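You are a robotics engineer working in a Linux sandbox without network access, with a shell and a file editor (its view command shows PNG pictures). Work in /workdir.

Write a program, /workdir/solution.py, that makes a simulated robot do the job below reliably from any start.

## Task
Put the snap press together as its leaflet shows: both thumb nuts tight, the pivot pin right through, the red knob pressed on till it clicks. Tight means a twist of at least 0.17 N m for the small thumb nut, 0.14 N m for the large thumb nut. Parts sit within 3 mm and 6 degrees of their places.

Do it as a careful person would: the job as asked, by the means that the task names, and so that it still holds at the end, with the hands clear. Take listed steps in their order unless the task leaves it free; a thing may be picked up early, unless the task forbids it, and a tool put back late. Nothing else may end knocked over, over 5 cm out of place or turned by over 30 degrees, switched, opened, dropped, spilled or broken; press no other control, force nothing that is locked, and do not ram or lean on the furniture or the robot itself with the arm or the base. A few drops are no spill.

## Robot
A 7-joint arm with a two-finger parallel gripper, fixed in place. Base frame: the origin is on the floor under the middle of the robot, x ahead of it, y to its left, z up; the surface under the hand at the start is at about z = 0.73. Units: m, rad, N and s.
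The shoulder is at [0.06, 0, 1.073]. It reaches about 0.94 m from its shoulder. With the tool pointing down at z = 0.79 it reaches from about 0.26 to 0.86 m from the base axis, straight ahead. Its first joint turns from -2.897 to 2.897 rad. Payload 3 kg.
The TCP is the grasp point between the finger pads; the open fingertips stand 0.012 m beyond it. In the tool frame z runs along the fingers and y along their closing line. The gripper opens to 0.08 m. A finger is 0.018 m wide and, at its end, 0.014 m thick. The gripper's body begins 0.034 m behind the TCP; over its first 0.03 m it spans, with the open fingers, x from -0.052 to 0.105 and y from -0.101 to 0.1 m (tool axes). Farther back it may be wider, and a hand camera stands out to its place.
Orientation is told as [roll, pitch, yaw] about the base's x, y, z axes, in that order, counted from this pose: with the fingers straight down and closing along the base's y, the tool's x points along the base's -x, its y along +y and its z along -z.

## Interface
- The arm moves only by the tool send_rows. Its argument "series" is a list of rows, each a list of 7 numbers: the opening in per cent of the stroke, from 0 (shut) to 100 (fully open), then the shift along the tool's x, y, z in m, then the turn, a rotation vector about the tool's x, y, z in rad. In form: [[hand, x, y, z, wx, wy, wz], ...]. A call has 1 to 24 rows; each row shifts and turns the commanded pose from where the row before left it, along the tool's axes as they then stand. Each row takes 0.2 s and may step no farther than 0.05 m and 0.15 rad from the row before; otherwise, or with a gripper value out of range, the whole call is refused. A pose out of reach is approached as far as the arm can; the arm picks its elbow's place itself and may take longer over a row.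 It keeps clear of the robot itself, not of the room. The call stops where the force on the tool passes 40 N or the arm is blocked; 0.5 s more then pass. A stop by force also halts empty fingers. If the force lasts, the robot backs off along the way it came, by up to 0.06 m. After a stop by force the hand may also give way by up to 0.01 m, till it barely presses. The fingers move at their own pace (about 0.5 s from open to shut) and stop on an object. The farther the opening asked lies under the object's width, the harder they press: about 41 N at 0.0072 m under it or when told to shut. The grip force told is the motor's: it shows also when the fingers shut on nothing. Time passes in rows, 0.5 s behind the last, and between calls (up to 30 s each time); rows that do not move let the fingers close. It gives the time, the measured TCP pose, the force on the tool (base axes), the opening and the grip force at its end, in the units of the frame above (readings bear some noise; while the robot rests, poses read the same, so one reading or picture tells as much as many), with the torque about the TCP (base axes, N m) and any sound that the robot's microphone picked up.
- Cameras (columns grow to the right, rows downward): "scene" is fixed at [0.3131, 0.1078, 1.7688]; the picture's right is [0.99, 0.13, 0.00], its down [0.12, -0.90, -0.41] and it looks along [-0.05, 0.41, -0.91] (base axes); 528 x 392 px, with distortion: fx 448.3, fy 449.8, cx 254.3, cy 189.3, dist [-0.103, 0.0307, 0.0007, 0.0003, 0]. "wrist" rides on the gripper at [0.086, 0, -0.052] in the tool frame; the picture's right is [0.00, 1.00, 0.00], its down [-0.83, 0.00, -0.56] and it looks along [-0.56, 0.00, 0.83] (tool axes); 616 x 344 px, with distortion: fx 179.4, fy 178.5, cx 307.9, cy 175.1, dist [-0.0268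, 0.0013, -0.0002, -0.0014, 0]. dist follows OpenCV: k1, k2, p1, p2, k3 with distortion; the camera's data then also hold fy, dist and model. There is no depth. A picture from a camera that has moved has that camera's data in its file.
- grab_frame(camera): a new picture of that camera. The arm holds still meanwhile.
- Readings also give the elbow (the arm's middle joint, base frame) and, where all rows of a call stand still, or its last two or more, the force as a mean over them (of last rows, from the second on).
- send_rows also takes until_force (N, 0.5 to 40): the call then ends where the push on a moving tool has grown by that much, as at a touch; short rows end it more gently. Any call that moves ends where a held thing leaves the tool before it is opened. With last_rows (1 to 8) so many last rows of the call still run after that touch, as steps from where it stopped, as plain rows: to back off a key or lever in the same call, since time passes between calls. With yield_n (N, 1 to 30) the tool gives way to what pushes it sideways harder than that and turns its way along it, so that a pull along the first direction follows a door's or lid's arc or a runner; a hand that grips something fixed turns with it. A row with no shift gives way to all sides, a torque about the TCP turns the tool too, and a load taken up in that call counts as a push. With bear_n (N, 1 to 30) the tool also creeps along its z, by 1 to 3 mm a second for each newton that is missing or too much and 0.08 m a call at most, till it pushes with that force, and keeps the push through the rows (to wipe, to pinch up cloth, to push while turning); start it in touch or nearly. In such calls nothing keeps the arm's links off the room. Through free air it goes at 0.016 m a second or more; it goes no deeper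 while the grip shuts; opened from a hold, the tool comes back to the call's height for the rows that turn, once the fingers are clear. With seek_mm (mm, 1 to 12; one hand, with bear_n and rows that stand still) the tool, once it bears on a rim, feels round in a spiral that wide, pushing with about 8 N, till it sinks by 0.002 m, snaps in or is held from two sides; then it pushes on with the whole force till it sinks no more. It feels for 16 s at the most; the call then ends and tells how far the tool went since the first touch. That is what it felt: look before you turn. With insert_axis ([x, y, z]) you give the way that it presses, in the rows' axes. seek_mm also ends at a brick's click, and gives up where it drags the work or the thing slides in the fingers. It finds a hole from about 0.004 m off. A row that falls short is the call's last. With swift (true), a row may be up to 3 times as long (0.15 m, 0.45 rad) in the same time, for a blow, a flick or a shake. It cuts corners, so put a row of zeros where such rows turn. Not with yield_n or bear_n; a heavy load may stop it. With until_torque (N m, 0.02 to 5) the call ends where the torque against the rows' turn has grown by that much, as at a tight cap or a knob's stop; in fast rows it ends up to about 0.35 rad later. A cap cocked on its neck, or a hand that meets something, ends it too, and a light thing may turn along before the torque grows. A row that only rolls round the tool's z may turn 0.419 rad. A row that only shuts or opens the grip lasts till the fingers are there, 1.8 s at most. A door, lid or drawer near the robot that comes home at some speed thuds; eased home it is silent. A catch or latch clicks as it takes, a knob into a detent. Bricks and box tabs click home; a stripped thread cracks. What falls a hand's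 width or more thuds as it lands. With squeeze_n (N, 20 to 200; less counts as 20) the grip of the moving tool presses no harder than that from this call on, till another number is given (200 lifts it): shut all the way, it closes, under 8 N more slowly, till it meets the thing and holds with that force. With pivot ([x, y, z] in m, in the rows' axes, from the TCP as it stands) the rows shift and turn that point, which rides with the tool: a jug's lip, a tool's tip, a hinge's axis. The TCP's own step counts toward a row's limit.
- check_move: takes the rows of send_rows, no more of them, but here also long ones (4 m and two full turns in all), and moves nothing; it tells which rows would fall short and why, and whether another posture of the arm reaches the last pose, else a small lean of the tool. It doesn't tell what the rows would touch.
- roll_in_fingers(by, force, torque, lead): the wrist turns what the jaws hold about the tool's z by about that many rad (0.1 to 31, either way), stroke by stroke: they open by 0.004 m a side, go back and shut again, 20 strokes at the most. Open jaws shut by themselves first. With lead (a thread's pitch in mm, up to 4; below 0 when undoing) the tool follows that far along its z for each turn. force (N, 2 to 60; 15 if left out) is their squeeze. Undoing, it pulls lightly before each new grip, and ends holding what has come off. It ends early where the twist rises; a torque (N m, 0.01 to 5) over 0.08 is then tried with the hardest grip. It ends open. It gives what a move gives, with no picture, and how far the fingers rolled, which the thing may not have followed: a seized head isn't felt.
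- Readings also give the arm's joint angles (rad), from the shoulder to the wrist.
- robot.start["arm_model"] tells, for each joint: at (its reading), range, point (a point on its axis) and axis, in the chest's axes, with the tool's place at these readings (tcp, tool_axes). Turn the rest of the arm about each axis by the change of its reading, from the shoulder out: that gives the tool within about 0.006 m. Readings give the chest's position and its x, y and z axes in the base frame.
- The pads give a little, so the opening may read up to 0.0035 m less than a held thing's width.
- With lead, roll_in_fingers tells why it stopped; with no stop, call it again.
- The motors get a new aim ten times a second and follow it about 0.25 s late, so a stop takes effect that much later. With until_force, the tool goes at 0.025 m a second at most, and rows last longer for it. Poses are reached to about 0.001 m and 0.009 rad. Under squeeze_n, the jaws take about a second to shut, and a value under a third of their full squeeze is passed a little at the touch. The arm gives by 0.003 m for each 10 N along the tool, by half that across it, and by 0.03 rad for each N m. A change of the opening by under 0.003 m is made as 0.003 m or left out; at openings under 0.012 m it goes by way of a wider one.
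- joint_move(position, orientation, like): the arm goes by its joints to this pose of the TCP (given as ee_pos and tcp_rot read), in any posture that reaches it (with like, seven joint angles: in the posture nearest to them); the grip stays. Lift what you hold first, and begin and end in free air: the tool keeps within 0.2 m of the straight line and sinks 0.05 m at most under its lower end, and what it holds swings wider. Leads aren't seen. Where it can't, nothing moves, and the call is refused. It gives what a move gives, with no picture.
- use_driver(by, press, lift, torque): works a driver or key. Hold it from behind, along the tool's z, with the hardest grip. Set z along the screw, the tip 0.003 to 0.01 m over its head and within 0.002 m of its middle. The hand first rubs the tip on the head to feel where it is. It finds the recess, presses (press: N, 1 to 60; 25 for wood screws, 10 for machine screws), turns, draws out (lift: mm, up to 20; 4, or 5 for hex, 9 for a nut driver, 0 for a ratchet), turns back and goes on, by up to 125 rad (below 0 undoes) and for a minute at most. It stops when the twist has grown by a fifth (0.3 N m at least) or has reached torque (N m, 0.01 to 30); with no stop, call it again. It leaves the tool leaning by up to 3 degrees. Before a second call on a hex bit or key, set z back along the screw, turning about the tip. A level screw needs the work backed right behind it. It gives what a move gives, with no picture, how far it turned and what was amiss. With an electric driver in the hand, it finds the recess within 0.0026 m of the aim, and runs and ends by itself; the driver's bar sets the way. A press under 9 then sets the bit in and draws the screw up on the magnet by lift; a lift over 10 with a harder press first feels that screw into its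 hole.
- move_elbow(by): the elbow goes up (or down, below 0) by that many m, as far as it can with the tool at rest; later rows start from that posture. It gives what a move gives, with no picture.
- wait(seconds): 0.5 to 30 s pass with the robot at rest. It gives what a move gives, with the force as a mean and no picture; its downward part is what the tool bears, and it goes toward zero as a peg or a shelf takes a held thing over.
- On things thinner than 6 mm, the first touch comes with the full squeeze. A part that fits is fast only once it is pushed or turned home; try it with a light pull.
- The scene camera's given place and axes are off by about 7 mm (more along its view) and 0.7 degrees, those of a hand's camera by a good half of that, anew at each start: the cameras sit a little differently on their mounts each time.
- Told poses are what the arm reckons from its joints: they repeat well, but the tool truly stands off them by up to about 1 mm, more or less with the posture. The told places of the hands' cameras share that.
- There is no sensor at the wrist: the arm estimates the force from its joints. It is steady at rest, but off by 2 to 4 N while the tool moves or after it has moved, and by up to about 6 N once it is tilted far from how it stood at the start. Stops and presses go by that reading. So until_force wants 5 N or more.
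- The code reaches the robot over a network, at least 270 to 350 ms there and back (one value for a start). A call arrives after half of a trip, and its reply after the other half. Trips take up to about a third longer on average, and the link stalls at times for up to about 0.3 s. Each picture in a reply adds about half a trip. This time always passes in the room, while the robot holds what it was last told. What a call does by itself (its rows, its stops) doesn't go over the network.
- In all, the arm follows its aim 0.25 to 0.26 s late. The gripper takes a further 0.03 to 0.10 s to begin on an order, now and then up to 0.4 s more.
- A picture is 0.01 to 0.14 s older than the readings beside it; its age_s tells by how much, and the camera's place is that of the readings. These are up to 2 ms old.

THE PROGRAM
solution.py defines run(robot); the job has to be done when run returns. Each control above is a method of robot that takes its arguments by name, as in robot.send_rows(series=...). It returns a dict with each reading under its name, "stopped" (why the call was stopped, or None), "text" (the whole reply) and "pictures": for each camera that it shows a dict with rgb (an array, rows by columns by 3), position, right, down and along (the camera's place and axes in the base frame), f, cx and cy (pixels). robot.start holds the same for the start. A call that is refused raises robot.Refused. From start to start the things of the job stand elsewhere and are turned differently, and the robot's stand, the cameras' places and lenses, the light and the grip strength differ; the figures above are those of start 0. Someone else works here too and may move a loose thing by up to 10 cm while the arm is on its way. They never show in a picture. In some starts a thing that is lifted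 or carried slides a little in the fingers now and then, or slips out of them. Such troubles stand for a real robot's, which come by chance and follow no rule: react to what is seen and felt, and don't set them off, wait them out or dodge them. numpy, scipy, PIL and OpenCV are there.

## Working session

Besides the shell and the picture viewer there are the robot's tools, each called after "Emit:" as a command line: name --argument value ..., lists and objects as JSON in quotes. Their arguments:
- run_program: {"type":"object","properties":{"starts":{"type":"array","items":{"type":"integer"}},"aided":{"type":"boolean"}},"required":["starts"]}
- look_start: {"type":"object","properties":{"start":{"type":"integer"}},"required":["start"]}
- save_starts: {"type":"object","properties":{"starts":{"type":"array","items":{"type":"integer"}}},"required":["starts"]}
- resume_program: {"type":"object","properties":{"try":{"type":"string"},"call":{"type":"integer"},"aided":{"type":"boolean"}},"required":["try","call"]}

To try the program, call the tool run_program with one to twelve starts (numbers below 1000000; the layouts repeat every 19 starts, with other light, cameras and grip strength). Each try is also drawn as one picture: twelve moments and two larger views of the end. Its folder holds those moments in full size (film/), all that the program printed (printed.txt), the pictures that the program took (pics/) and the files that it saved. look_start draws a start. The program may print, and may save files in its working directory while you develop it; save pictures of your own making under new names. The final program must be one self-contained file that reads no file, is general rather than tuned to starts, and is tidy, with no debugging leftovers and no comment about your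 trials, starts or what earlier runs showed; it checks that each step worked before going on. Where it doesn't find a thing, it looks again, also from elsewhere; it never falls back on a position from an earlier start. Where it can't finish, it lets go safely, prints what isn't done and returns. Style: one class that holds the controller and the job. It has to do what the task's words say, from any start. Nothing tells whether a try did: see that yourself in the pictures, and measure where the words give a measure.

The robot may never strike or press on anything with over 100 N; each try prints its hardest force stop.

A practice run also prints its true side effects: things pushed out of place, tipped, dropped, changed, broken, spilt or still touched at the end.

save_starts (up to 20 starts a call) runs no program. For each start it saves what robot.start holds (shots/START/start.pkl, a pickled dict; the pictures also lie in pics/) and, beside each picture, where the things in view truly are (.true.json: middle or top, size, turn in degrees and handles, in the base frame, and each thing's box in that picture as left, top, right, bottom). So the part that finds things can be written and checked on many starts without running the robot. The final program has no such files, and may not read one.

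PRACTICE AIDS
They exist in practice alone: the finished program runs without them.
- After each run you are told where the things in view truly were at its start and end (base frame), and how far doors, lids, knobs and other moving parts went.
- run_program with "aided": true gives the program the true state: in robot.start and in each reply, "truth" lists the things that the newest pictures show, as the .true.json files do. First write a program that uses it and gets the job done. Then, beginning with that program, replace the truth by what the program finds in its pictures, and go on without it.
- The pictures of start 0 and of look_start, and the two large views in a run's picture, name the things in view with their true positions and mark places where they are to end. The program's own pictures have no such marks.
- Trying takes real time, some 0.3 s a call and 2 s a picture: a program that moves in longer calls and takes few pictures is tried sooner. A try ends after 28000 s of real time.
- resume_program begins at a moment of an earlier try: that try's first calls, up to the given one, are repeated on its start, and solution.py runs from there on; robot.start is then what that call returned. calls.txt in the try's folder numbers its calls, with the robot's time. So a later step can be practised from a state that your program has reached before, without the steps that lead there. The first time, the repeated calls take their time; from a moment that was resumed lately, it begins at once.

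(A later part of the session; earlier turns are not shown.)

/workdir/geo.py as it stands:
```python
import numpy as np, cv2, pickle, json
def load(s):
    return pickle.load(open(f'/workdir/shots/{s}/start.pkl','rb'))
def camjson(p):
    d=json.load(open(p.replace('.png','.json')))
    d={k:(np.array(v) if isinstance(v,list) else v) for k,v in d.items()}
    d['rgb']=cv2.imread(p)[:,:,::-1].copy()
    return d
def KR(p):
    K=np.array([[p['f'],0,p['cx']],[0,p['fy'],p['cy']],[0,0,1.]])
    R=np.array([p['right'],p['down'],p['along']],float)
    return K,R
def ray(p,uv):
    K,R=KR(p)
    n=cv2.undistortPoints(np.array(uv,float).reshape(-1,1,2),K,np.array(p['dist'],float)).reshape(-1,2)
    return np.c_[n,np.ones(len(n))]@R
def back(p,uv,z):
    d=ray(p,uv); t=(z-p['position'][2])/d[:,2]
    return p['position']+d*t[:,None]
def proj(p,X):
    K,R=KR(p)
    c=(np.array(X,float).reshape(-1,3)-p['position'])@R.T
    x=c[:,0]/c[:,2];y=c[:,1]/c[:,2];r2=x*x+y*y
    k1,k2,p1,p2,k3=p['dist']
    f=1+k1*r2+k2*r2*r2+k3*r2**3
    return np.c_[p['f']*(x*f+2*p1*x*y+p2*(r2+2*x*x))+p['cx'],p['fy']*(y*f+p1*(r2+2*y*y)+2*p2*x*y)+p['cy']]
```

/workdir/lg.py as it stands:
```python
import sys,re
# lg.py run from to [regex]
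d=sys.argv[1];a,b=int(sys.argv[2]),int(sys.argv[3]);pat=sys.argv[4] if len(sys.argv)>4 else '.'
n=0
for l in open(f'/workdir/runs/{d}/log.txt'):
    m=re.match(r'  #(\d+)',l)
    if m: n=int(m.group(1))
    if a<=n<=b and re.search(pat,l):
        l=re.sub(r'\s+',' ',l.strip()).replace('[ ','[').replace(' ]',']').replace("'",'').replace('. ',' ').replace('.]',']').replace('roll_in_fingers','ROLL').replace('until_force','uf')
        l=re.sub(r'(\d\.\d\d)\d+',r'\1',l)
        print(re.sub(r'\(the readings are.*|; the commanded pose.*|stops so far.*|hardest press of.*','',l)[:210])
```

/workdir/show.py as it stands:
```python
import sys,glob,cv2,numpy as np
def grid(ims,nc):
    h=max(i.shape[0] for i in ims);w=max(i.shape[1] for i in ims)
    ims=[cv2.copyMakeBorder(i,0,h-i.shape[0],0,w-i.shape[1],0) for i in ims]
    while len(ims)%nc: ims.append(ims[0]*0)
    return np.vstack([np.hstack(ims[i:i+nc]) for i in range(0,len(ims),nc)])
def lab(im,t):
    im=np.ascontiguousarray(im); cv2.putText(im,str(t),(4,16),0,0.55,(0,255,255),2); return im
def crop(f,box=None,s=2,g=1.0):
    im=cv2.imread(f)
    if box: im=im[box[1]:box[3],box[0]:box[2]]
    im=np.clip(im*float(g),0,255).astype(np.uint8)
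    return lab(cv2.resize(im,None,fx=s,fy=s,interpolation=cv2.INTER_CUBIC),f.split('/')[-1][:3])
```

```bash
cd /workdir && sed -n 361,700p src/e_job.py
```

```text
                      36 - 4 * stop.frame[2, :3] @ end.frame[2, :3]) for stop in stops]
        for _ in range(2):
            onward = [min(cost, PARKING + best_stop(part, stop, stops, onward).cost) for stop, cost in zip(stops, onward)]
        return best_stop(part, station(part, self.place_of(part), room), stops, onward)

    def grasp(self, part, route, roughly=False):
        """Takes hold of the part, slowly if it may turn in the fingers."""
        self.opening = route.width + GAP
        self.travel(shifted(self.place_of(part) @ route.hold, 0.04 * UP))
        views = [self.look()]
        grasp = self.track(part, views) @ route.hold
        self.glide(shifted(grasp, 0.025 * UP))
        if self.advance(grasp, 0.004, 7) > 0.0035:
            raise self.lose(part, grasp[:3, 3], 'has something in the way of the fingers')
        views.append(self.look())
        grasp = self.track(part, views) @ route.hold
        if length(grasp[:3, 3] - self.tool[:3, 3]) > 0.001:
            self.advance(grasp, 0.002, 7)
        off_centre = (invert(self.tool) @ grasp)[:3, 3] * [1, 0, 1]
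        if roughly:
            openings = list(np.arange(self.opening, 0.012, -0.003))
            self.follow([self.command] * len(openings), openings)
        self.set_fingers(0)
        if self.width < 0.003 or abs(self.width - route.width) > 0.004 and not roughly:
            raise self.lose(part, grasp[:3, 3], 'is not gripped as meant')
        self.held, self.held_width, self.in_hand = part, self.width, pose(off_centre) @ invert(route.hold)
        self.origin = self.things.pop(part.name)[1]

    def pick(self, part, route, roughly=False):
        """Takes the part up, drawing it straight out first if it is in its seat."""
        self.grasp(part, route, roughly)
        seat = self.seat_of(part)
        if length((seat - self.origin)[:3, 3]) < part.entry and seat[:3, 2] @ self.origin[:3, 2] > 0.98:
            self.nudge(seat[:3, :3] @ part.out * (part.entry + 0.003), 0.004)
        self.nudge(0.03 * UP)

    def let_go(self):
        part, self.held = self.held, None
        self.note(part, self.tool @ self.in_hand)
        self.set_fingers(self.held_width + GAP)
        self.nudge(0.035 * UP)

    def set_down(self, goal):
        """Sets the held part down, by touch."""
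        self.travel(shifted(goal @ invert(self.in_hand), 0.03 * UP))
        self.measure_hold(self.look())
        if self.advance(shifted(goal @ invert(self.in_hand), 0.006 * UP), 0.004, 7) < 0.002:
            self.advance(goal @ invert(self.in_hand), 0.001, 6, OVERTRAVEL)
        self.let_go()

    def park(self, part, route):
        self.pick(part, route)
        self.set_down(on_ground(part, route.goal, self.ground))
        self.note(part, toppled(part, self.place_of(part), self.ground))

    def roll_over(self, part, route):
        self.grasp(part, route)
        self.follow([shifted(frame @ invert(self.in_hand), 0.0005 * UP) for frame in rolling_over(part, self.origin)])
        self.let_go()
        self.note(part, toppled(part, self.place_of(part), self.ground))

    def fetch(self, part):
        """Brings a part that no proper hold can get at toward the open, where it has to be looked at anew.

        Rather than lift it far from its middle, the hand drags it to where it can be held better.
        """
        frame, obstacles = self.place_of(part), self.obstacles(part)
        rough, room, spot = roughly_held(part, frame), self.room(obstacles), self.free_spot(obstacles)
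        start, stops = station(rough, frame, room), [station(rough, resting(part, frame, spot, yaw), room) for yaw in YAWS]
        route = best_stop(rough, start, stops, np.zeros(len(stops)), 1)
        if route.cost >= OUT_OF_REACH:
            raise self.lose(part, apply(frame, part.middle), 'lies where the hand cannot get at it')
        lopsided = length(apply(route.hold, FINGERTIP * UP) - part.skin.mean(0)) > 0.022 and at_rest(part, frame, self.ground)
        if lopsided and (drag := dragging(rough, start, room)):
            self.grasp(part, drag, roughly=True)
            self.advance(shifted(self.command, (drag.goal - frame)[:3, 3] + 0.001 * UP), 0.004, 12)
            self.let_go()
        else:
            self.pick(part, route, roughly=True)
            self.set_down(route.goal)
        self.lose(part, apply(self.place_of(part), part.middle), 'has been fetched')
        self.find_missing()

    def make_room(self, part):
        """Sets the part aside if it isn't flat on the bench, or if the parts before it would shut it in."""
        frame, obstacles = self.place_of(part), self.obstacles(part)
        before = [apply(self.seat_of(other), other.skin) for other in LEAFLET_ORDER[:LEAFLET_ORDER.index(part)]]
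        now, later = ((part.costs + station(part, frame, self.room(np.vstack([obstacles, *more]))).costs).min()
                      for more in ([], before))
        settled = at_rest(part, frame, self.ground) or part is PIN and at_rest(part, frame, self.ground + IN_STAND)
        if later > now + PARKING or not (settled or self.is_due(part)):
            route = self.parking(part)
            if route.cost < OUT_OF_REACH:
                self.park(part, route)

    def prepare(self, part):
        """The way to the seat, after changing whatever hinders it much: a neighbour's place, or the part's own lie."""
        for _ in range(6):
            route, frame = self.plan(part), self.place_of(part)
            if route.cost < PARKING + 1:
                return route
            roll = rolling(part, frame, self.room(self.obstacles(part)))
            if roll.cost < min(route.cost, 10):
                self.roll_over(part, roll)
                continue
            ends = np.array([frame[:3, 3], self.seat_of(part)[:3, 3]])
            near = [other for other in self.loose() if other is not part
                    and length(ends - self.place_of(other)[:3, 3]).min() < 0.13 + other.radius]
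            options = [(self.parking(part).cost, part)]
            options += [(min(self.plan(part, other).cost, self.parking(part, other).cost + PARKING) + 0.5, other) for other in near]
            cost, other = min(options, key=first)
            if route.cost < min(cost + PARKING, OUT_OF_REACH):
                return route
            aside = self.parking(other)
            if max(cost, aside.cost) < OUT_OF_REACH:
                self.park(other, aside)
            else:
                self.fetch(part)
        raise RuntimeError(f'there is no way to bring the {part.name} to its seat')

    # ------------------------------------------------------------ the steps

    def push_on(self, part, spin, out):
        """Measures anew how far out of its seat the held part stands, and pushes it on; gives the way left."""
        left = (self.tool - self.aim(part, spin))[:3, 3] @ out
        return left - MM + self.advance(shifted(self.command, -out * MM), 0.002, 10, max(left, 0) + OVERTRAVEL)

    def insert(self, part, route):
        """Brings the held part to its seat, feeling for the way in where it catches."""
        seat = self.seat_of(part)
        spin, out = invert(seat) @ route.goal, seat[:3, :3] @ part.out
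        self.travel(shifted(route.goal @ invert(self.in_hand), out * (part.entry + 0.025) + part.hover * UP))
        for _ in range(3):
            self.glide(shifted(self.aim(part, spin), out * (part.entry + 0.006)))
            home = self.aim(part, spin)
            self.glide(shifted(home, out * (part.entry + 0.003)))
            left = self.advance(home, 0.002, 8, OVERTRAVEL)
            if left > part.slack:
                left = self.push_on(part, spin, out)
            if left > part.slack:
                self.follow([self.command] * 3, bear_n=12, seek_mm=3, insert_axis=(-out @ self.tool[:3, :3]).tolist())
                left = self.push_on(part, spin, out)
            if MM - OVERTRAVEL < left < part.slack:
                return
            self.nudge(out * (part.entry + 0.02 - left), 0.005)
        raise RuntimeError(f'the {part.name} does not go home')

    def press_on(self):
        """Presses the held knob harder and harder till it clicks, then eases the lever back up, straight over the head."""
        start = self.force[2]
        for _ in range(12):
            if self.clicked or self.force[2] - start > 26:
                break
            self.nudge(-0.002 * UP, 0.001)
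        self.follow(between(self.command, self.tool, 0.002))
        if not self.clicked:
            self.nudge((KNOB.entry + 0.01) * UP, 0.005)
            raise RuntimeError(f'the {KNOB.name} does not click')
        self.note(LEVER, self.seat_of(LEVER))
        self.nudge((self.seat_of(KNOB) - self.command @ self.in_hand)[:3, 3], 0.002)

    def check_ends(self, part):
        """Looks closely which end is up, if a standing part with like ends has been lost; tells whether all is as thought."""
        frame = self.place_of(part)
        if not part.mark or part.name not in self.strayed or abs(frame[2, 2]) < 0.99:
            return True
        upright, peered = frame if frame[2, 2] > 0 else turned_over(part, frame), peered_at(part)
        poses = station(peered, upright, self.room(self.obstacles(part)))
        if poses.costs.min() >= OUT_OF_REACH:
            return True
        self.opening, close = STROKE, poses.tools[np.argmin(poses.costs + peered.costs)]
        self.travel(shifted(close, 0.04 * UP))
        self.advance(close, 0.004, 7)
        view = self.look()
        upright, support = fit_pose([view], part, upright, STANDING, self.others(part))
        if support < 0.4:
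            raise self.lose(part, frame[:3, 3], 'is not where it was')
        self.strayed.remove(part.name)
        self.note(part, upright if top_is_up(view, part, upright) else turned_over(part, upright))
        return self.place_of(part)[2, 2] * frame[2, 2] > 0

    def fit(self, part):
        self.check_ends(part)
        if not self.is_seated(part) or part is KNOB and not self.clicked:
            route = self.prepare(part)
            self.pick(part, route)
            self.clicked = False
            self.insert(part, route)
            if part is LEVER:
                self.follow([shifted(self.tool, 0.0005 * self.seat_of(part)[:3, 0])])
                self.advance(shifted(self.command, -part.hover * UP), 0.001, 5, 0.001)
            if part is KNOB:
                self.press_on()
            self.let_go()
            self.inspect(part, self.look_beside(part) if part is LEVER else self.look())
            if not self.check_ends(part):
                raise RuntimeError(f'the {part.name} is upside down')
        self.fitted.append(part.name)

    def push_through(self, pin):
        """Pushes the pin on with the shut fingers till its head is felt to meet the fork."""
        seat = self.seat_of(pin)
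        home = tool_pose(apply(seat, BEHIND_PIN) + 0.004 * UP, turn_of(self.place_of(BASE))[2] + np.pi / 2)
        self.opening = 0
        self.travel(shifted(home, -0.016 * seat[:3, 2]))
        left = self.advance(home, 0.001, 10, 0.004)
        self.nudge(-0.008 * seat[:3, 2])
        self.nudge(0.035 * UP)
        if abs(left) > 0.002:
            raise RuntimeError(f'the {pin.name} is not right through')
        self.fastened.append(pin.name)

    def rolled(self, by, rate):
        count = int(abs(by) / rate) + 1
        return [self.command @ flat(0, 0, 0, by * (i + 1) / count) for i in range(count)]

    def reach_round(self, nut, height, gap, error):
        """Brings the open fingers round the nut, their tips so high over its seat; gives how far they can roll."""
        self.opening = nut.widths[0] + gap
        place = apply(self.seat_of(nut), (height + FINGERTIP) * UP)
        start, sweep = widest_stroke(place, self.opening, self.room(self.obstacles(nut)))
        self.travel(shifted(start, error + 0.012 * UP))
        self.advance(shifted(start, error), 0.003, 7)
        return sweep

    def run_down(self, nut, height, angle, error):
        """Turns the nut by the angle in quick strokes with a light grip."""
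        sweep = self.reach_round(nut, height, GAP, error)
        forth = [self.command] + self.rolled(sweep, 0.4)
        poses = forth + forth[-1:] * 2 + forth[::-1] + forth[:1] * 2
        openings = [nut.widths[0] - 0.004] * (len(forth) + 2) + [self.opening] * (len(forth) + 2)
        count = int(angle / sweep) + 1
        self.follow(poses * count, openings * count)

    def resists(self, sweep, torque, strokes):
        """Makes slow strokes with the full grip, so many at the most; tells whether the torque stopped two of them."""
        start, opening, stops = self.command, self.opening, 0
        for _ in range(strokes):
            self.set_fingers(0)
            stopped = self.follow(self.rolled(min(sweep, 0.7), 0.04), until_torque=torque)
            stops += 'torque' in (stopped or '')
            self.set_fingers(opening)
            self.glide(start)
            if stops == 2:
                return True
        return False

    def wrench(self, nut, error):
        """Draws a nut that is snug well over the tight twist, or as far as the pads hold; tells whether it did."""
        sweep = self.reach_round(nut, NUT_HEIGHT / 2, GAP / 2, error)
        return self.resists(sweep, SNUG, 6) and (self.resists(sweep, TIGHT, 6) or self.resists(sweep, SNUG, 5))

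    def tighten(self, nut):
        """Runs the nut down till it is seen to be on its seat, or all but so and to sink no more, and draws it tight."""
        before = np.inf
        for _ in range(10):
            proud, error = self.inspect(nut, self.look())
            stalled, before = before - 0.0003 < proud < 0.003, proud
            feed = np.clip(proud + 0.0005, 0.0005, 0.002)
            self.run_down(nut, NUT_HEIGHT + max(proud - feed, 0) - 0.0028, 2 * np.pi * feed / nut.pitch, error)
            tight = (proud < feed or stalled) and self.wrench(nut, error)
            self.nudge(0.035 * UP)
            if tight and self.inspect(nut, self.look())[0] < (0.003 if stalled else 0.001):
                self.fastened.append(nut.name)
                return
        raise RuntimeError(f'the {nut.name} does not get tight')

    # ------------------------------------------------------------ the whole job

    def undone(self):
        """The (method, part) steps that are still to do, in the leaflet's order."""
        steps = []
        for part in LEAFLET_ORDER:
            if part.name not in self.fitted:
                steps.append((self.fit, part))
            if (part.pitch or part is PIN) and part.name not in self.fastened:
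                steps.append((self.tighten if part.pitch else self.push_through, part))
        return steps

    def work(self):
        if BASE.name not in self.things:
            self.survey()
        self.find_missing()
        for part in self.loose():
            self.make_room(part)
        for step, part in self.undone():
            step(part)

    def recover(self):
        """Frees the hand after a setback, and checks that no loosely set part has been knocked off."""
        if part := self.held:
            self.set_down(self.origin)
            self.lose(part, apply(self.origin, part.middle), 'has been put back')
        else:
            self.set_fingers(max(self.width, 0.02) + GAP if self.opening < self.width else self.opening)
            self.nudge(0.05 * UP)
        for part, next_on in (SPRING, RAM), (LEVER, KNOB):
            if part.name in self.fitted and next_on.name not in self.fitted:
                self.inspect(part, self.look_beside(part))

    def withdraw(self):
        """Lets go of anything held, low down, and takes the hand clear of the press."""
        if self.held:
            with suppress(RuntimeError):
                self.advance(shifted(self.command, -0.3 * UP), 0.004, 6)
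        if self.held:
            self.let_go()
        self.nudge(UP * max(self.ground + 0.3 - self.command[2, 3], 0.001))

    def build(self):
        setbacks = Counter()
        while sum(setbacks.values()) < SETBACKS and max(setbacks.values(), default=0) < SAME_SETBACKS:
            try:
                if setbacks:
                    self.recover()
                self.work()
                break
            except (RuntimeError, LookupError, ValueError, self.robot.Refused) as setback:
                print(f'Setback: {setback}')
                setbacks[str(setback)] += 1
                self.shunned.append(self.tool)
        self.withdraw()
        undone = [f'{step.__name__} the {part.name}'.replace('_', ' ') for step, part in self.undone()]
        print(f'Not done: {", ".join(undone)}.' if undone else 'The press is put together.')


def run(robot):
    PressBuilder(robot).build()
```

```bash
cd /workdir && tail -c 500 /tmp/bash_jobs.1000/e3dbf7531a27/stdout; echo; python3 lg.py 032_start81 138 383 | cut -c1-170 | grep -vE 'send_rows|^$' | head -70
```

```text
return spring [  79. -118.] 69.0; 70 lower die [-222. -143.] 87.0; 78 pivot pin [ 291. -315.] 17.0; 79 return spring [-195.   54.] 61.0; 81 die holder [-19. 109.] 30.0; 85 large thumb nut [  87. -163.] 74.0; 92 lower die [ 59. -72.] 78.0; 92 press lever [157. 112.] 0.0; 2082 46 Counter({'pivot pin': 14, 'press lever': 12, 'press head': 6, 'return spring': 5, 'press ram': 4, 'die holder': 3, 'palm knob': 2}) Counter({16: 13, 3: 7, 17: 7, 13: 4, 4: 3, 6: 3, 14: 3, 7: 2, 1: 1, 5: 1, 10: 1, 15: 1})

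#141 t289 12 p=[0.17 55.24 69.15] F=[0.8 -0.1 -0.2] Tz=0.11 w=33.9/0
#142 t291 5 {uf: 7} p=[-0.62 55.05 56.35] F=[-2.3 -0.5 -0.9] Tz=0.12 w=33.9/0
advance -> -0.1
#143 t297 24 p=[-0.52 55.65 56.75] F=[-1.1 4 -1.5] Tz=0.03 w=24.1/18
#144 t304 24 p=[-1.12 56.55 57.15] F=[-3.8 3.9 0.9] Tz=0.02 w=24.1/18
#145 t310 24 p=[-0.22 56.45 56.65] F=[1.7 2.9 0.2] Tz=0.09 w=24.1/18
#146 t317 24 p=[-0.12 56.45 56.75] F=[-0.6 7 -0.7] Tz=0.00 w=24.1/18
#147 t321 14 p=[-0.12 54.55 56.65] F=[-0.9 -0.2 -0.3] Tz=-0.02 w=35.0/0
#148 t322 3 p=[-0.06 54.72 91.95] F=[-0.6 -0.4 -2.9] Tz=-0.06 w=35.0/0
register 0.85 [-0.7 -0.6 -0.4]
refit small thumb nut s=0.85 d=[0.08 -0.04 3.36] r=[0 0 -0] -> [0.05 56.06 29.36][0 0 75.2] 0.2s
colour 0.98
seat small thumb nut
inspect -> 3.4
#151 t326 6 p=[-0.83 55.74 66.85] F=[-1.8 -0.7 -0.1] Tz=0.01 w=35.0/0
#152 t328 5 {uf: 7} p=[-0.51 55.46 54.15] F=[-0.9 -0.1 1.6] Tz=-0.05 w=35.0/0
advance -> 0.0
#153 t334 24 p=[-0.91 55.65 54.15] F=[-1.8 -1 -0.3] Tz=0.13 w=24.1/18
#154 t341 24 p=[-1.12 56.35 53.95] F=[-2.8 4.3 -0.2] Tz=-0.01 w=24.1/18
#155 t347 24 p=[-0.52 56.95 54.55] F=[-0.2 4.1 -2.2] Tz=0.01 w=24.1/19
#156 t354 24 p=[0.18 56.86 54.65] F=[0.7 4.6 -1.1] Tz=0.04 w=23.4/18
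#157 t357 14 p=[-1.21 55.25 54.45] F=[-0.1 -0.6 -0.6] Tz=0.01 w=34.7/0
#158 t359 3 p=[-1.46 54.92 88.75] F=[-0.3 -0.7 -1.2] Tz=-0.03 w=34.7/0
register 0.87 [-0.6 -0.6 -0.5]
refit small thumb nut s=0.87 d=[0.06 -0.1 1.22] r=[0 0 -0] -> [0.11 56.03 27.22][0 0 75.2] 0.2s
colour 0.98
seat small thumb nut
inspect -> 1.2
#161 t363 6 p=[-1.03 55.64 65.95] F=[-1 -0.7 0.7] Tz=0.07 w=34.7/0
#162 t365 5 {uf: 7} p=[-0.81 55.06 52.85] F=[-0.6 0.9 1.9] Tz=0.13 w=34.7/0
advance -> 0.1
#163 t371 24 p=[-0.41 55.86 53.25] F=[-0.8 -1.5 -0.9] Tz=0.07 w=24.1/19
#164 t378 24 p=[-0.61 56.26 53.15] F=[-0.9 3.3 -0.7] Tz=0.14 w=23.4/18
#165 t384 24 p=[-0.52 56.36 53.35] F=[-1.7 2.7 -1.6] Tz=-0.07 w=23.8/19
#166 t388 16 p=[-0.41 55.76 52.65] F=[-0.9 -0.4 -1.1] Tz=0.07 w=35.0/0
#167 t392 13 p=[-0.42 55.55 58.75] F=[-0.8 0.4 -0.1] Tz=-0.03 w=29.7/0
#168 t394 5 {uf: 7} p=[-0.4 55.36 46.75] F=[0.5 0.8 1.7] Tz=0.04 w=29.7/0
advance -> 0.2
#169 t395 3 p=[-0 55.36 46.95] F=[0.8 1.3 0.4] Tz=0.07 w=24.1/24
#170 t398 9 {until_torque: 0.26} p=[-0.01 55.86 46.95] F=[1.7 1.2 -0.3] Tz=-0.03 w=23.8/24 stopped in row 8: the torque grew by the amount asked
#171 t400 3 p=[-0.01 55.86 46.95] F=[0.3 0.6 -0.2] Tz=0.10 w=29.7/0
#172 t401 2 p=[-0.8 55.26 46.85] F=[-0.1 -0.3 0.1] Tz=0.06 w=29.7/0
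#173 t403 3 p=[0.1 55.26 46.65] F=[1.2 -0.8 -0.3] Tz=0.08 w=24.1/24
#174 t407 9 {until_torque: 0.26} p=[-0.1 55.56 46.65] F=[0.3 0.3 -1.3] Tz=-0.01 w=23.8/24 stopped in row 8: the torque grew by the amount asked
#175 t408 3 p=[-0.1 55.56 46.65] F=[-0.5 -0.2 -1.8] Tz=0.06 w=29.7/0
#176 t409 2 p=[-0.8 55.56 46.55] F=[-0 -0 0.6] Tz=0.00 w=29.7/0
#177 t411 3 p=[-0 55.56 46.45] F=[3.3 -1.2 0.2] Tz=-0.01 w=24.1/24
#178 t415 9 {until_torque: 0.38} p=[0.09 56.06 46.45] F=[3 -1 -1] Tz=0.15 w=23.8/24
#179 t416 3 p=[-1.01 55.96 46.55] F=[-1 -1.2 0.3] Tz=-0.02 w=29.7/0
#180 t418 3 p=[-0.8 55.16 46.45] F=[-0.5 0.1 0.9] Tz=0.04 w=29.7/0
#181 t420 3 p=[0.1 55.36 46.45] F=[1.3 1.1 0.7] Tz=0.07 w=24.1/24
#182 t423 9 {until_torque: 0.38} p=[-0.01 56.16 46.85] F=[1.4 0.4 -1.1] Tz=0.15 w=23.8/24 stopped in row 9: the torque grew by the amount asked
#183 t424 3 p=[-0.01 56.16 46.85] F=[0.7 -0.5 -1.1] Tz=0.17 w=29.7/0
#184 t426 3 p=[-1 55.06 46.75] F=[-1.2 0.3 -0.1] Tz=0.20 w=29.7/0
#185 t427 3 p=[0.1 55.26 46.35] F=[0.8 0.1 0] Tz=0.14 w=24.1/23
#186 t430 9 {until_torque: 0.38} p=[-0 55.46 46.45] F=[2.9 0.4 -0.5] Tz=0.36 w=23.8/24
#187 t432 3 p=[-0.9 55.46 46.45] F=[1.2 -0.4 -0.8] Tz=0.11 w=29.7/0
#188 t433 3 p=[-0.6 55.46 46.35] F=[-0.9 0.6 -2.6] Tz=0.03 w=29.7/0
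#189 t435 3 p=[0.2 55.56 46.35] F=[2.1 0.7 -2.7] Tz=0.03 w=24.1/24
#190 t437 9 {until_torque: 0.38} p=[-0 55.46 46.45] F=[1.8 1.2 -1.4] Tz=0.36 w=23.8/24
#191 t439 3 p=[-0.7 55.36 46.25] F=[0.2 1.4 -0.1] Tz=0.05 w=29.7/0
#192 t440 3 p=[-0.6 55.46 46.25] F=[-0.5 -0.1 -0] Tz=0.00 w=29.7/0
#193 t442 3 p=[0.2 55.36 46.45] F=[2 0.2 -0.1] Tz=0.11 w=24.1/24
#194 t446 9 {until_torque: 0.38} p=[0.1 55.46 46.45] F=[4.4 -0.8 -1.1] Tz=0.29 w=23.8/24
#195 t447 3 p=[-0.3 55.46 46.65] F=[-0.5 -0.3 -0.3] Tz=0.05 w=29.7/0
#196 t449 3 p=[0.2 55.56 46.65] F=[-1 -0.9 -0.1] Tz=0.14 w=29.7/0
#197 t450 3 p=[0.2 55.56 46.55] F=[1.6 0.4 -0.3] Tz=0.17 w=24.1/24
#198 t454 9 {until_torque: 0.38} p=[0.1 55.46 46.55] F=[4.5 0.5 -1.5] Tz=0.22 w=23.8/24
#199 t456 3 p=[0.1 55.46 46.55] F=[-0.5 0.8 -2.1] Tz=0.07 w=29.7/0
#200 t458 3 p=[-0.7 55.46 46.15] F=[-1.3 0.2 -0.8] Tz=0.05 w=29.7/0
```

```bash
cd /workdir && cat src/c_see.py
```

```text
# ---------------------------------------------------------------- pictures

first = itemgetter(0)
GREYS = 'black', 'steel', 'mirror'
LIKELY, PROBABLE, SURE = 1.55, 1.9, 2.1
STANDING = 0.005, 0.005, 0.0002, 0.001, 0.001, 0.1
LYING = 0.005, 0.005, 0.002, 0.05, 0.05, 0.1
ASKEW = 0.004, 0.004, 0.004, 0.3, 0.3, 0.3
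STILL = 0.005, 0.005, 0.0002, 0.01, 0.01, 0.1
UNSURE = 0.02, 0.02, 1e-5, 1e-5, 1e-5, 0.05
CELL = 0.003
GRIPPED = 0.0002, 0.0005, 0.0004, 0.002, 0.003, 0.002


def make_view(picture):
    """A picture with its camera; blockers lists the (part, pose) pairs that hide things in it."""
    axes = Rotation.from_matrix(np.array([picture['right'], picture['down'], picture['along']]).T)
    image = cv2.GaussianBlur(picture['rgb'].astype(np.float32), (0, 0), 0.6)
    logs = np.log(image + 6)
    tints = np.dstack([logs[..., 0] - logs[..., 1], logs[..., 1] - logs[..., 2], logs[..., 1]])
    wood = (abs(tints[..., 0] - 0.35) < 0.2) & (abs(tints[..., 1] - 0.52) < 0.27)
    return SimpleNamespace(
        image=image, tints=tints - np.median(tints[wood if wood.any() else ~wood], 0), blockers=[],
        camera=pose(picture['position'], axes.as_matrix()), distortion=np.array(picture['dist'], float),
        focal=np.array([picture['f'], picture['fy']]), centre=np.array([picture['cx'], picture['cy']]))


def evidence(view, colour):
    """For each pixel, from -1 to 1, how well it shows the colour; tints count from the bench's wood."""
    red, yellow, light = view.tints.transpose(2, 0, 1)
    plain = np.minimum(0.22 - abs(red + 0.1), 0.25 - yellow) / 0.05
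    grey = (-0.17 - yellow) / 0.08
    tests = {
        'blue': lambda: [(-0.33 - red) / 0.08, (-0.33 - yellow) / 0.1],
        'green': lambda: [(-0.3 - red) / 0.1, (yellow + 0.3) / 0.08],
        'red': lambda: [(red - 0.6 * yellow - 0.42) / 0.1, (red - 0.12) / 0.08],
        'orange': lambda: [(red - 0.28 * yellow - 0.12) / 0.05, (0.45 - red + 0.6 * yellow) / 0.1],
        'brass': lambda: [(yellow - 0.22) / 0.1, (0.1 - red + 0.28 * yellow) / 0.05],
        'black': lambda: [plain, np.maximum((-0.75 - light) / 0.2, np.minimum(grey, 0.2 - light))],
        'steel': lambda: [plain, np.maximum(grey, np.minimum((-0.3 - light) / 0.2, 0))],
        'mirror': lambda: [plain, (light + 1.2) / 0.2, np.maximum(grey, np.minimum((-0.2 - light) / 0.2, 0.3))],
        'wood': lambda: [(0.13 - abs(red)) / 0.04, (0.22 - abs(yellow)) / 0.06, (light + 1.1) / 0.2]}
    return np.clip(np.minimum.reduce(tests[colour]()), -1, 1)


def project(view, points, camera=None):
    local = apply(invert(view.camera if camera is None else camera), points)
    depth = np.maximum(local[..., 2], 1e-3)
    x, y = np.clip(local[..., 0] / depth, -4, 4), np.clip(local[..., 1] / depth, -4, 4)
    k1, k2, p1, p2, k3 = view.distortion
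    r2 = np.minimum(x * x + y * y, 6)
    gain = 1 + r2 * (k1 + r2 * (k2 + r2 * k3))
    return np.stack([x * gain + 2 * p1 * x * y + p2 * (r2 + 2 * x * x),
                     y * gain + 2 * p2 * x * y + p1 * (r2 + 2 * y * y)], -1) * view.focal + view.centre


def back_project(view, pixels, height):
    """Where the rays of these pixels reach the height."""
    pixels = np.asarray(pixels, float)
    plain = cv2.undistortPoints(((pixels - view.centre) / view.focal).reshape(-1, 1, 2), np.eye(3), view.distortion)
    rays = np.c_[plain[:, 0], np.ones(len(plain))] @ view.camera[:3, :3].T
    points = view.camera[:3, 3] + rays * (height - view.camera[2, 3]) / np.minimum(rays[:, 2:], -1e-3)
    return points.reshape(*pixels.shape[:-1], 3)


def in_picture(view, pixels, margin=3):
    return ((pixels > margin) & (pixels < np.array(view.image.shape[1::-1]) - 1 - margin)).all(-1)


def in_sight(view, points, blockers=()):
    seen = in_picture(view, project(view, points))
    for part, frame in [*view.blockers, *blockers]:
        seen[seen] = ~hidden(part, frame, view.camera[:3, 3], points[seen])
    return seen


def silhouette(view, things, colours=None):
    """A mask of the (part, pose) pairs, or of their solids with one of these colours."""
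    mask = np.zeros(view.image.shape[:2], np.uint8)
    for part, frame in things:
        for corners, coat in zip(part.corners, part.coats):
            if colours is None or coat in ('any', *colours):
                pixels = project(view, apply(frame, corners))
                cv2.fillConvexPoly(mask, cv2.convexHull((pixels * 8).astype(np.int32)), 1, cv2.LINE_8, 3)
    return mask


def grown(mask, by):
    return cv2.dilate(mask, np.ones((2 * by + 1, 2 * by + 1)))


def level_grid(centre, half, step):
    offsets = np.arange(-half, half + 1) * step
    return centre + np.dstack([*np.meshgrid(offsets, offsets), np.zeros((len(offsets),) * 2)])


def from_above(views, maps, centre, half, step):
    """What each view's map shows at the points of a level grid."""
    coarse = level_grid(centre, half // 6 + 1, 6 * step)
    zoom = np.c_[np.eye(2) * 6, np.full(2, half - 6 * (half // 6 + 1))]
    return np.array([cv2.remap(image, cv2.warpAffine(project(view, coarse).astype(np.float32), zoom, (2 * half + 1,) * 2),
                               None, cv2.INTER_LINEAR) for view, image in zip(views, maps)])


def outline(view, part, frame, blockers=()):
    """Samples of the edges in sight: their points (part's frame), pixels, normals and weights."""
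    edges = part.edges
    toward = apply(invert(frame), view.camera[:3, 3]) - edges[:, :3]
    left, right = dot(toward, edges[:, 6:9]) > 0, dot(toward, edges[:, 9:12]) > 0
    edges = edges[(left != right) | (left & (edges[:, 12] > 0))]
    edges = edges[in_sight(view, apply(frame, edges[:, :3]), [(part, frame), *blockers])]
    points = edges[:, :3]
    pixels = project(view, apply(frame, points))
    runs = project(view, apply(frame, points + edges[:, 3:6] * edges[:, 14:])) - pixels
    return points, pixels, unit(runs[:, ::-1] * [-1, 1]), np.minimum(length(runs), 4)


def nearest_edges(view, pixels, normals, reach):
    """How far along each normal the picture has its likeliest edge, and how strong that is."""
    offsets = np.arange(-reach - 1, reach + 1.01, 0.5)
    across = pixels[:, None] + offsets[:, None] * normals[:, None]
    sideways = (normals[:, ::-1] * [0.7, -0.7])[:, None]
    profile = sum(cv2.remap(view.image, (across + side * sideways).astype(np.float32), None, cv2.INTER_CUBIC,
                            borderMode=cv2.BORDER_REPLICATE) for side in (-1, 0, 1)) / 3
    slope = length(profile[:, 2:] - profile[:, :-2])
    before, here, after, offsets = slope[:, :-2], slope[:, 1:-1], slope[:, 2:], offsets[2:-2]
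    peaks = here * (here > before) * (here >= after)
    best = np.arange(len(pixels)), (peaks * np.exp(-(offsets / reach) ** 2)).argmax(1)
    fine = 0.25 * (before - after)[best] / np.minimum((before - 2 * here + after)[best], -1e-6)
    return offsets[best[1]] + np.clip(fine, -0.5, 0.5), peaks[best]


def fit_edges(views, part, place, spreads, blockers=(), reaches=(4, 3, 2, 1.5, 1.5)):
    """Fits the part's edges to the pictures.

    place(values) gives the part's pose and the cameras' poses; spreads tells how far each value
    is expected from zero. Returns the values and the share of the outline that lies on an edge.
    """
    spreads = np.asarray(spreads, float)
    values, support = np.zeros(len(spreads)), 0.0
    for reach in reaches:
        frame, cameras = place(values)
        nudged = [place(values + 1e-5 * axis) for axis in np.eye(len(values))]
        found = []
        for i, view in enumerate(views):
            view.camera = cameras[i]
            points, pixels, normals, weights = outline(view, part, frame, blockers)
            if len(points):
                slopes = [((project(view, apply(other, points), moved[i]) - pixels) * normals).sum(1) / 1e-5
                          for other, moved in nudged]
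                found.append(np.column_stack([*nearest_edges(view, pixels, normals, reach), weights, *slopes]))
        if not found:
            return values, 0.0
        found = np.vstack(found)
        misses, strengths, weights, slopes = *found[:, :3].T, found[:, 3:]
        step = np.zeros(len(values))
        for _ in range(6):
            trust = weights * np.minimum(strengths / 25, 1) / (1 + ((misses - slopes @ step) * 4 / reach) ** 2)
            step = np.linalg.solve(slopes.T @ (slopes * trust[:, None]) + np.diag(spreads ** -2),
                                   slopes.T @ (trust * misses) - values / spreads ** 2)
        values = values + step
        support = weights @ ((abs(misses - slopes @ step) < 0.7) * np.minimum(strengths / 8, 1)) / (weights.sum() + 8)
    for view, camera in zip(views, place(values)[1]):
        view.camera = camera
    return values, support


def fit_pose(views, part, frame, spreads, known=(), reaches=(3, 2, 1.5, 1.5), axes=np.eye(3)):
    """The pose near frame that fits best; spreads are for shifts along the axes and turns about them."""
    cameras, middle = [view.camera for view in views], apply(frame, part.middle)

    def place(values):
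        return pose(middle + axes @ values[:3], axes @ values[3:]) @ shifted(frame, -middle), cameras

    values, support = fit_edges(views, part, place, spreads, known, reaches)
    fitted = place(values)[0]
    if part.round:
        fitted = fitted @ flat(0, 0, 0, -turn_of(invert(frame) @ fitted)[2])
    return fitted, support


def refit(view, part, frame, spreads, shifts, known, axes, tip=0.0):
    """Like fit_pose, but it also starts from poses so shifted (mm), free to tip so much, in case one fits clearly better."""
    fitted, support = fit_pose([view], part, frame, spreads, known, (2, 1.5, 1.5), axes)
    wider = np.maximum(spreads, [*np.ptp(shifts, axis=0) * MM / 5, 0, tip, 0])
    other, rival = max((fit_pose([view], part, shifted(frame, axes @ shift * MM), wider, known, axes=axes) for shift in shifts),
                       key=lambda fit: fit[1])
    return (other, rival) if rival > support + 0.07 else (fitted, support)


def clues(view, part, known):
    """The evidence of the part's colours, less what the hand and the known things account for."""
    covered, maps = silhouette(view, known) > 0, {}
    for colour in set(part.coats):
        clue = evidence(view, colour)
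        clue[covered] = np.maximum(clue[covered], 0)
        alike = silhouette(view, view.blockers + known, GREYS if colour in GREYS else [colour])
        maps[colour] = np.where(grown(alike, 1), 0, clue)
    return maps


def colour_fit(views, maps, part, frame):
    """How much of the silhouette shows the part's colours, less how much of its border does."""
    sums, areas = np.zeros(2), np.full(2, 20.0)
    for view, colours in zip(views, maps):
        shown = np.max([np.where(silhouette(view, [(part, frame)], [colour]), clue, -2) for colour, clue in colours.items()], 0)
        inner = np.uint8(shown > -2)
        around = grown(inner, 4) > grown(inner, 1)
        sums += shown[inner > 0].sum(), np.maximum(colours[part.coats[0]][around], 0).sum()
        areas += abs(shown[inner > 0]).sum(), around.sum()
    return (sums / areas) @ [1, -1]


def resting(part, rest, spot, yaw):
    """The part's pose in one of its rests, with its middle over the spot on the ground."""
    frame = flat(0, 0, 0, yaw) @ rest
    return on_ground(part, shifted(frame, spot - apply(frame, part.middle)), spot[2])


def on_ground(part, frame, ground):
    return shifted(frame, UP * (ground - apply(frame, np.vstack(part.corners))[:, 2].min()))


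def toppled(part, frame, ground):
    """The pose in which the part comes to rest if it is let go on the ground at this one."""
    up = frame[2, :3]
    spin = flat(0, 0, 0, np.arctan2(-up[1], -up[0]) if part.round else 0)
    up = max((apply(spin, rest[2, :3]) for rest in part.rests), key=lambda other: other @ up)
    corners = apply(frame, np.vstack(part.corners))
    foot = corners[corners[:, 2] < corners[:, 2].min() + 0.0003].mean(0)
    turn = Rotation.align_vectors([UP], [frame[:3, :3] @ up])[0].as_matrix()
    return on_ground(part, pose(foot, turn) @ shifted(frame, -foot), ground)


def turned_over(part, frame):
    """The pose of a round part with its main body in the same place, but end for end."""
    middle = part.corners[0].mean(0)
    return frame @ pose(middle, (np.pi, 0, 0)) @ pose(-middle)


def at_rest(part, frame, ground):
    """Whether the part lies on level ground of this height in one of its rests."""
    return any(abs(rest[2, 2] - frame[2, 2]) < 0.08 and abs(apply(resting(part, rest, ground * UP, 0), part.middle)[2]
                                                           - apply(frame, part.middle)[2]) < 0.002 for rest in part.rests)


def agreement(votes):
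    """The common verdict of the views' votes; a vote against counts twice."""
    votes = np.minimum(votes, 2 * votes)
    return votes.sum(0) / (np.maximum(abs(votes), abs(votes) > 0.1).sum(0) + 0.7)


def guesses(views, maps, part, rest, centre, span):
    """Poses in this rest on the ground round the centre whose slices agree best with the views' colours."""
    step = np.clip(part.radius / 15, 0.0025, 0.005)
    half, size = int(span / step), int(part.radius / step) + 4
    frame = resting(part, rest, np.zeros(3), 0.0)
    layers = []
    top = apply(frame, np.vstack(part.corners))[:, 2].max()
    for height in (min(0.25 * top, 0.012), 0.55 * top, 0.93 * top):
        points = apply(invert(frame), level_grid(height * UP, size, step))
        inside = outside_by(part, points) < step / 4
        for colour in maps[0]:
            inner = np.float32(inside[part.coats == colour].any(0))
            if inner.any():
                votes = from_above(views, [each[colour] for each in maps], centre + height * UP, half + size, step)
                border = grown(inner, 3) - grown(inner, 1)
                layers.append((agreement(votes), inner - border * inner.sum() / border.sum() / 2))
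    area = sum((stamp > 0).sum() for _, stamp in layers)
    best, turned = np.full((2, 2 * half + 1, 2 * half + 1), -1.0)
    for yaw in [0.0] if part.round and abs(rest[2, 2]) > 0.99 else np.arange(0, 2 * np.pi, 1.6 * step / part.radius):
        turn = cv2.getRotationMatrix2D((size, size), -np.degrees(yaw), 1)
        scores = sum(cv2.matchTemplate(level, cv2.warpAffine(stamp, turn, stamp.shape), cv2.TM_CCORR)
                     for level, stamp in layers) / area
        turned[scores > best], best = yaw, np.maximum(best, scores)
    peaks = (best == grown(best, 2)) & (best > 0.3)
    return [(score, resting(part, rest, spot, yaw))
            for score, spot, yaw in zip(best[peaks], level_grid(centre, half, step)[peaks], turned[peaks])]


def colour_volume(views, maps, part, known, centre, half):
    """How well the views agree that each cell (x, y, z) over the ground shows one of the part's colours."""
    maps = [np.max(list(each.values()), 0) for each in maps]
    strict = [np.minimum(clue, np.max(list(clues(view, part, []).values()), 0)) for view, clue in zip(views, maps)]
    layers = []
    for height in np.arange(0, 0.18, CELL):
        layer = agreement(from_above(views, maps, centre + height * UP, half, CELL))
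        points = level_grid(centre + height * UP, half, CELL)[layer > 0.25]
        if len(points):
            votes = [map_coordinates(clue, project(view, points).T[::-1], order=1) * in_sight(view, points, known)
                     for view, clue in zip(views, strict)]
            layer[layer > 0.25] = agreement(np.array(votes))
        layers.append(np.maximum(layer * abs(layer), -0.2))
    return np.float32(layers).T


def climb(volume, part, seed):
    """Moves the part about from the seed, a cell, till it fills the volume best.

    Gives the (score, pose) pairs of the end, and of the part turned over there in all ways that score about as well.
    """
    random, corners = np.random.default_rng(0), np.vstack(part.corners)
    probes = random.uniform(corners.min(0) - 0.008, corners.max(0) + 0.008, (5000, 3))
    outside = outside_by(part, probes).min(0)
    centre = probes[outside < 0].mean(0)
    inner, outer = ((probes[among][:80] - centre) / CELL for among in (outside < -0.001, abs(outside - 0.006) < 0.002))
    arms = np.sqrt((inner ** 2).sum(1).mean() - (inner ** 2).mean(0))

    def rate(turns, cells):
        points = turns.as_matrix() @ np.vstack([inner, outer]).T + cells[..., None]
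        shown = map_coordinates(volume, points.transpose(1, 0, 2), order=1, cval=-0.5)
        return shown[:, :len(inner)].mean(1) - 0.7 * np.maximum(shown[:, len(inner):], 0).mean(1)

    def improve(turns, cells, strides, nimble):
        scores = rate(turns, cells)
        for stride in strides:
            kept = np.argsort(-scores)[:max(100, int(0.92 * len(scores)))]
            turns, cells, scores = turns[kept], cells[kept], scores[kept]
            turned = turns * Rotation.from_rotvec(random.normal(size=cells.shape) * stride / arms * nimble)
            moved = cells + random.normal(size=cells.shape) * stride
            rated = rate(turned, moved)
            better = rated > scores
            turns[better], cells[better], scores[better] = turned[better], moved[better], rated[better]
        return turns, cells, scores

    turns = Rotation.from_quat(random.normal(size=(1500, 4)))
    turns, cells, scores = improve(turns, seed - turns.apply(random.choice(inner, 1500)), np.geomspace(1.5, 0.2, 70), 1)
    flips = Rotation.create_group('I' if part.round else 'O')
    if part.round:
        flips = flips[np.unique(flips.apply(UP).round(3) + 0.0, axis=0, return_index=True)[1]]
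    best = scores.argmax()
    turns, cells, scores = improve(turns[best] * flips, cells[[best] * len(flips)], np.geomspace(1, 0.2, 40), 0.1)
    return [(np.sqrt(score), pose(cell * CELL, turn) @ pose(-centre))
            for score, cell, turn in zip(scores, cells, turns.as_matrix()) if score > max(0.6 * scores.max(), 0.1)]


def stray_guesses(views, maps, part, known, centre, span):
    """Poses at any tilt and height that agree with the views' colours; the best come first."""
    half = int(span / CELL)
    volume = colour_volume(views, maps, part, known, centre, half)
    contrast = gaussian_filter(np.maximum(volume, 0), 1.3) - gaussian_filter(np.maximum(volume, 0), 5)
    peaks = (contrast == maximum_filter(contrast, 11)) & (contrast > 0.02)
    seeds = np.argwhere(peaks)[np.argsort(-contrast[peaks])[:10]]
    return sorted(((score, shifted(frame, centre - np.array([half, half, 0]) * CELL))
                   for seed in seeds for score, frame in climb(volume, part, seed)), key=first, reverse=True)


def sunk_in(part, frame, known):
    """Whether the part would reach well into one of the known things."""
    return any((outside_by(other, apply(invert(place) @ frame, part.skin[::11])) < -0.004).mean(1).max() > 0.05
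               for other, place in known)


def judge(views, maps, part, known, score, frame, spreads):
    """Fits a guess to the views that show it best; gives its merit and the fitted pose."""
    middle, skin = apply(frame, part.middle), apply(frame, part.skin[::23])
    order = np.argsort([length(view.camera[:3, 3] - middle) - in_sight(view, skin, known).mean() for view in views])[:4]
    views, maps = [views[i] for i in order], [maps[i] for i in order]
    reaches = (6, 5, 4, 3, 2, 1.5) if part.radius > 0.04 else (4, 3, 3, 2, 2, 1.5) if spreads is ASKEW else (2, 2, 1.5)
    frame, support = fit_pose(views, part, frame, spreads, known, reaches)
    return score + 1.5 * support + 0.5 * colour_fit(views, maps, part, frame) - 0.1 * (spreads is not STANDING), frame


def search(views, part, known, areas, enough=SURE):
    """The merit of the likeliest pose of the part at rest on these (centre, span) areas, and that pose."""
    maps = [clues(view, part, known) for view in views]
    best = 0.0, None
    for number, rest in enumerate(part.rests):
        options = [(score - 0.4 * length(frame[:3, 3] - areas[0][0]), frame) for area in areas
                   for score, frame in guesses(views, maps, part, rest, *area)]
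        options.sort(key=lambda option: -option[0])
        for score, frame in islice((option for option in options if not sunk_in(part, option[1], known)), 6):
            middle = apply(frame, part.middle)
            for yaw in [0] if part.round and abs(rest[2, 2]) > 0.99 else [0, np.pi]:
                start = flat(*middle, yaw) @ shifted(frame, -middle)
                best = max(best, judge(views, maps, part, known, score, start, LYING if number else STANDING), key=first)
            if best[0] > enough:
                return best
    return best


def rummage(views, part, known, centre, span, seats=()):
    """Like search, for a part that may lean on other things, lie on top of them or sit at one of the seats."""
    maps, best = [clues(view, part, known) for view in views], (0.0, None)
    options = [(0.6, seat) for seat in seats]
    options += [option for option in stray_guesses(views, maps, part, known, centre, span) if not sunk_in(part, option[1], known)]
    for score, frame in options[:32]:
        best = max(best, (*judge(views, maps, part, known, score, frame, ASKEW), score), key=first)
    if best[0] and part.radius > 0.03:
        middle, score = best[1] @ pose(part.middle), best[2]
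        along = np.eye(3)[np.ptp(part.skin, axis=0).argmax()]
        for by, over in product(np.linspace(-0.015, 0.015, 7), (0, np.pi)):
            frame = middle @ pose(by * along, (0, over, 0)) @ pose(-part.middle)
            best = max(best, judge(views, maps, part, known, score, frame, ASKEW), key=first)
    return best[:2]


def top_is_up(view, part, frame):
    """Whether the upper face of a standing part shows its top's look: a step in brightness along the radius, or none."""
    inner, outer, contrast, on_top = part.mark
    radii = np.linspace(inner, outer, 16)
    points = np.array([circle(radius, part.skin[:, 2].max() / MM) for radius in radii]) * MM
    light = map_coordinates(view.tints[..., 2], project(view, apply(frame, points)).transpose(2, 0, 1)[::-1], order=1)
    steps = np.ptp(light - np.outer(radii, np.polyfit(radii, light, 1)[0]), axis=0)
    return (np.percentile(steps, 80) > contrast) == on_top


def strange_things(views, known, centre):
    """Points that no view shows as bare bench and that the known things don't explain."""
    maps = [np.where(grown(silhouette(view, view.blockers + known), 3), 0, -evidence(view, 'wood')) for view in views]
    points, standing = [], True
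    for height in np.arange(0.005, 0.08, 0.012):
        votes = from_above(views, maps, centre + height * UP, 75, 0.008)
        standing = standing & (votes.sum(0) > 2.2) & (votes.min(0) > -0.5)
        points.append(level_grid(centre + height * UP, 75, 0.008)[standing])
    return np.vstack(points)
```

```bash
cd /workdir && cat dev.py | head -60; cat t40.py; grep -nE '^==|^Setback' runs/032_start79/log.txt | cut -c1-150 | tail -40
```

```text
import os
os.environ['OMP_NUM_THREADS']=os.environ['OPENBLAS_NUM_THREADS']='1'
import sys,glob,json,pickle,time
for f in sorted(glob.glob('/workdir/src/*.py')): exec(compile(open(f).read(),f,'exec'))
from show import grid,lab,crop
from geo import camjson
np.set_printoptions(precision=2,suppress=True,linewidth=170)
NAMES={'holder':'die holder','die':'lower die','guide':'hem guide','small':'small thumb nut','head':'press head','large':'large thumb nut','spring':'return spring','ram':'press ram','lever':'press lever','pin':'pivot pin','knob':'palm knob'}
def truth(s): return {t['name']:t for t in json.load(open(f'/workdir/shots/{s%19}/pics/000_scene.true.json'))['things']}
def draw(view,items,scale=3,box=None,pad=25,gain=1.0,size=None):
    if box is None:
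        px=np.vstack([project(view,apply(F,np.vstack(S.corners))) for S,F in items[:1]])
        box=(*np.maximum(px.min(0)-pad,0).astype(int),*np.minimum(px.max(0)+pad,view.image.shape[1::-1]).astype(int))
    im=np.clip(view.image[box[1]:box[3],box[0]:box[2],::-1]*gain,0,255).astype(np.uint8)
    if im.size==0: return np.zeros((10,10,3),np.uint8)
    if size: scale=size/max(im.shape[:2])
    im=cv2.resize(im,None,fx=scale,fy=scale,interpolation=cv2.INTER_CUBIC)
    for S,F in items:
        for p in outline(view,S,F,[it for it in items if it[1] is not F])[1]:
            q=(p-box[:2]+.5)*scale-.5
            cv2.circle(im,(int(q[0]*8),int(q[1]*8)),6,(255,0,255),-1,cv2.LINE_AA,3)
    return im

PARTS=dict(head=HEAD,guide=GUIDE,large=LARGE_NUT,knob=KNOB,lever=LEVER,holder=HOLDER,pin=PIN,small=SMALL_NUT,die=DIE,ram=RAM,spring=SPRING)
def load_survey(s,run='008'):
    T,out=pickle.load(open(f'/workdir/runs/{run}_start{s}/survey.pkl','rb'))
    views=[make_view(p) for p,_,_ in out];M=invert(out[0][1])@views[0].camera
    for v,(p,tool,w) in zip(views,out): v.blockers=hand_shapes(tool,w);v.tool=tool
    def place(x): return T@pose(x[:3],x[3:6]),[v.tool@M@pose(x[6:9],x[9:]) for v in views]
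    x,sup=fit_edges(views,BASE,place,[.02,.02,.01,.003,.003,.1]+[.004]*3+[.01]*3,reaches=(14,10,8,6,4,3,2,1.5,1.5))
    return place(x)[0],views
ALL={p.name:p for p in (BASE,LEAFLET,STAND,*LEAFLET_ORDER)}
def fmt(M): return f'{(M[:3,3]*1000).round(2)}{np.degrees(turn_of(M)).round(1)}'
def state(run,n):
    st=pickle.load(open(f'/workdir/runs/{run}/state_{n:04d}.pkl','rb'))[1];st['things']={k:(ALL[k],f) for k,f in st['things'].items()};return SimpleNamespace(**st)
def look(run,n):
    """the state and the view at the grab_frame call n"""
    st,j,tr=pickle.load(open(f'/workdir/runs/{run}/look_{n:04d}.pkl','rb'));st['things']={k:(ALL[k],f) for k,f in st['things'].items()}
    st['held']=st['held'] and ALL[st['held']];me=PressBuilder.__new__(PressBuilder);vars(me).update(st);me.truth=tr;me.clutter=np.zeros((0,3))
    for f in glob.glob(f'/workdir/runs/{run}/pics/*.json'):
        if 'true' in f: continue
        q=json.load(open(f))
        if np.allclose(q['position'],j['position'],atol=1e-6) and q.get('age_s')==j.get('age_s'): break
    else: raise KeyError(n)
    j['rgb']=cv2.imread(f[:-4]+'png')[...,::-1].copy();v=make_view(j);v.file=f[:-4]+'png'
    if 'wrist' in f: v.tool=me.tool;v.camera=me.tool@me.mount;v.blockers=hand_shapes(me.tool,me.width)
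    return me,v
exec(open('dev.py').read())
for run,n in (('027_start73',313),('027_start73',333),('027_start73',354),('028_start73',335),("028_start73",355),("029_start73",333)):
    me=PressBuilder.__new__(PressBuilder);vars(me).update(vars(state(run,n)));me.shunned=[]
    part=LEVER;t=time.time()
    frame, obstacles = me.place_of(part), me.obstacles(part)
    rough, room, spot = roughly_held(part, frame), me.room(obstacles), me.free_spot(obstacles)
    P=invert(me.place_of(BASE))
    def show(st):
        c=rough.costs+st.costs
        for i in np.argsort(c)[:2]: print('   ',round(c[i],2),round(rough.costs[i],2),round(rough.widths[i]*1000),(rough.holds[i][:3,3]*1000).round(),'y',rough.holds[i][:3,1],'z',rough.holds[i][:3,2])
    st=station(rough, frame, room);print(n,fmt(P@frame));show(st)
    r=dragging(rough,st,room)
    if r:
        print('  drag',round(r.cost,2),fmt(P@r.goal),'w',round(r.width*1000),(r.hold[:3,3]*1000).round(),r.hold[:3,2],'strain',strain(np.array([frame@r.hold,r.goal@r.hold])),round(time.time()-t));show(station(rough,r.goal,room))
273:== fit large thumb nut state 196
306:== tighten large thumb nut state 218
398:== fit return spring state 289
407:Setback: the return spring is not where it was
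408:== recover  state 292
411:== find return spring state 294
430:== fit return spring state 331
434:== fetch return spring state 331
451:Setback: the return spring is not gripped as meant
452:== recover  state 341
455:== find return spring state 343
462:== fit return spring state 353
466:== fetch return spring state 353
470:Setback: the return spring lies where the hand cannot get at it
471:== recover  state 353
474:== find return spring state 355
494:== fit return spring state 393
498:== fetch return spring state 393
502:Setback: the return spring lies where the hand cannot get at it
503:== recover  state 393
506:== find return spring state 395
526:== fit return spring state 433
530:== fetch return spring state 433
534:Setback: the return spring lies where the hand cannot get at it
535:== recover  state 433
538:== find return spring state 435
558:== fit return spring state 473
562:== fetch return spring state 473
566:Setback: the return spring lies where the hand cannot get at it
567:== recover  state 473
570:== find return spring state 475
577:== fit return spring state 485
581:== fetch return spring state 485
585:Setback: the return spring lies where the hand cannot get at it
586:== recover  state 485
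589:== find return spring state 487
609:== fit return spring state 525
613:== fetch return spring state 525
617:Setback: the return spring lies where the hand cannot get at it
620:== end state 526
```

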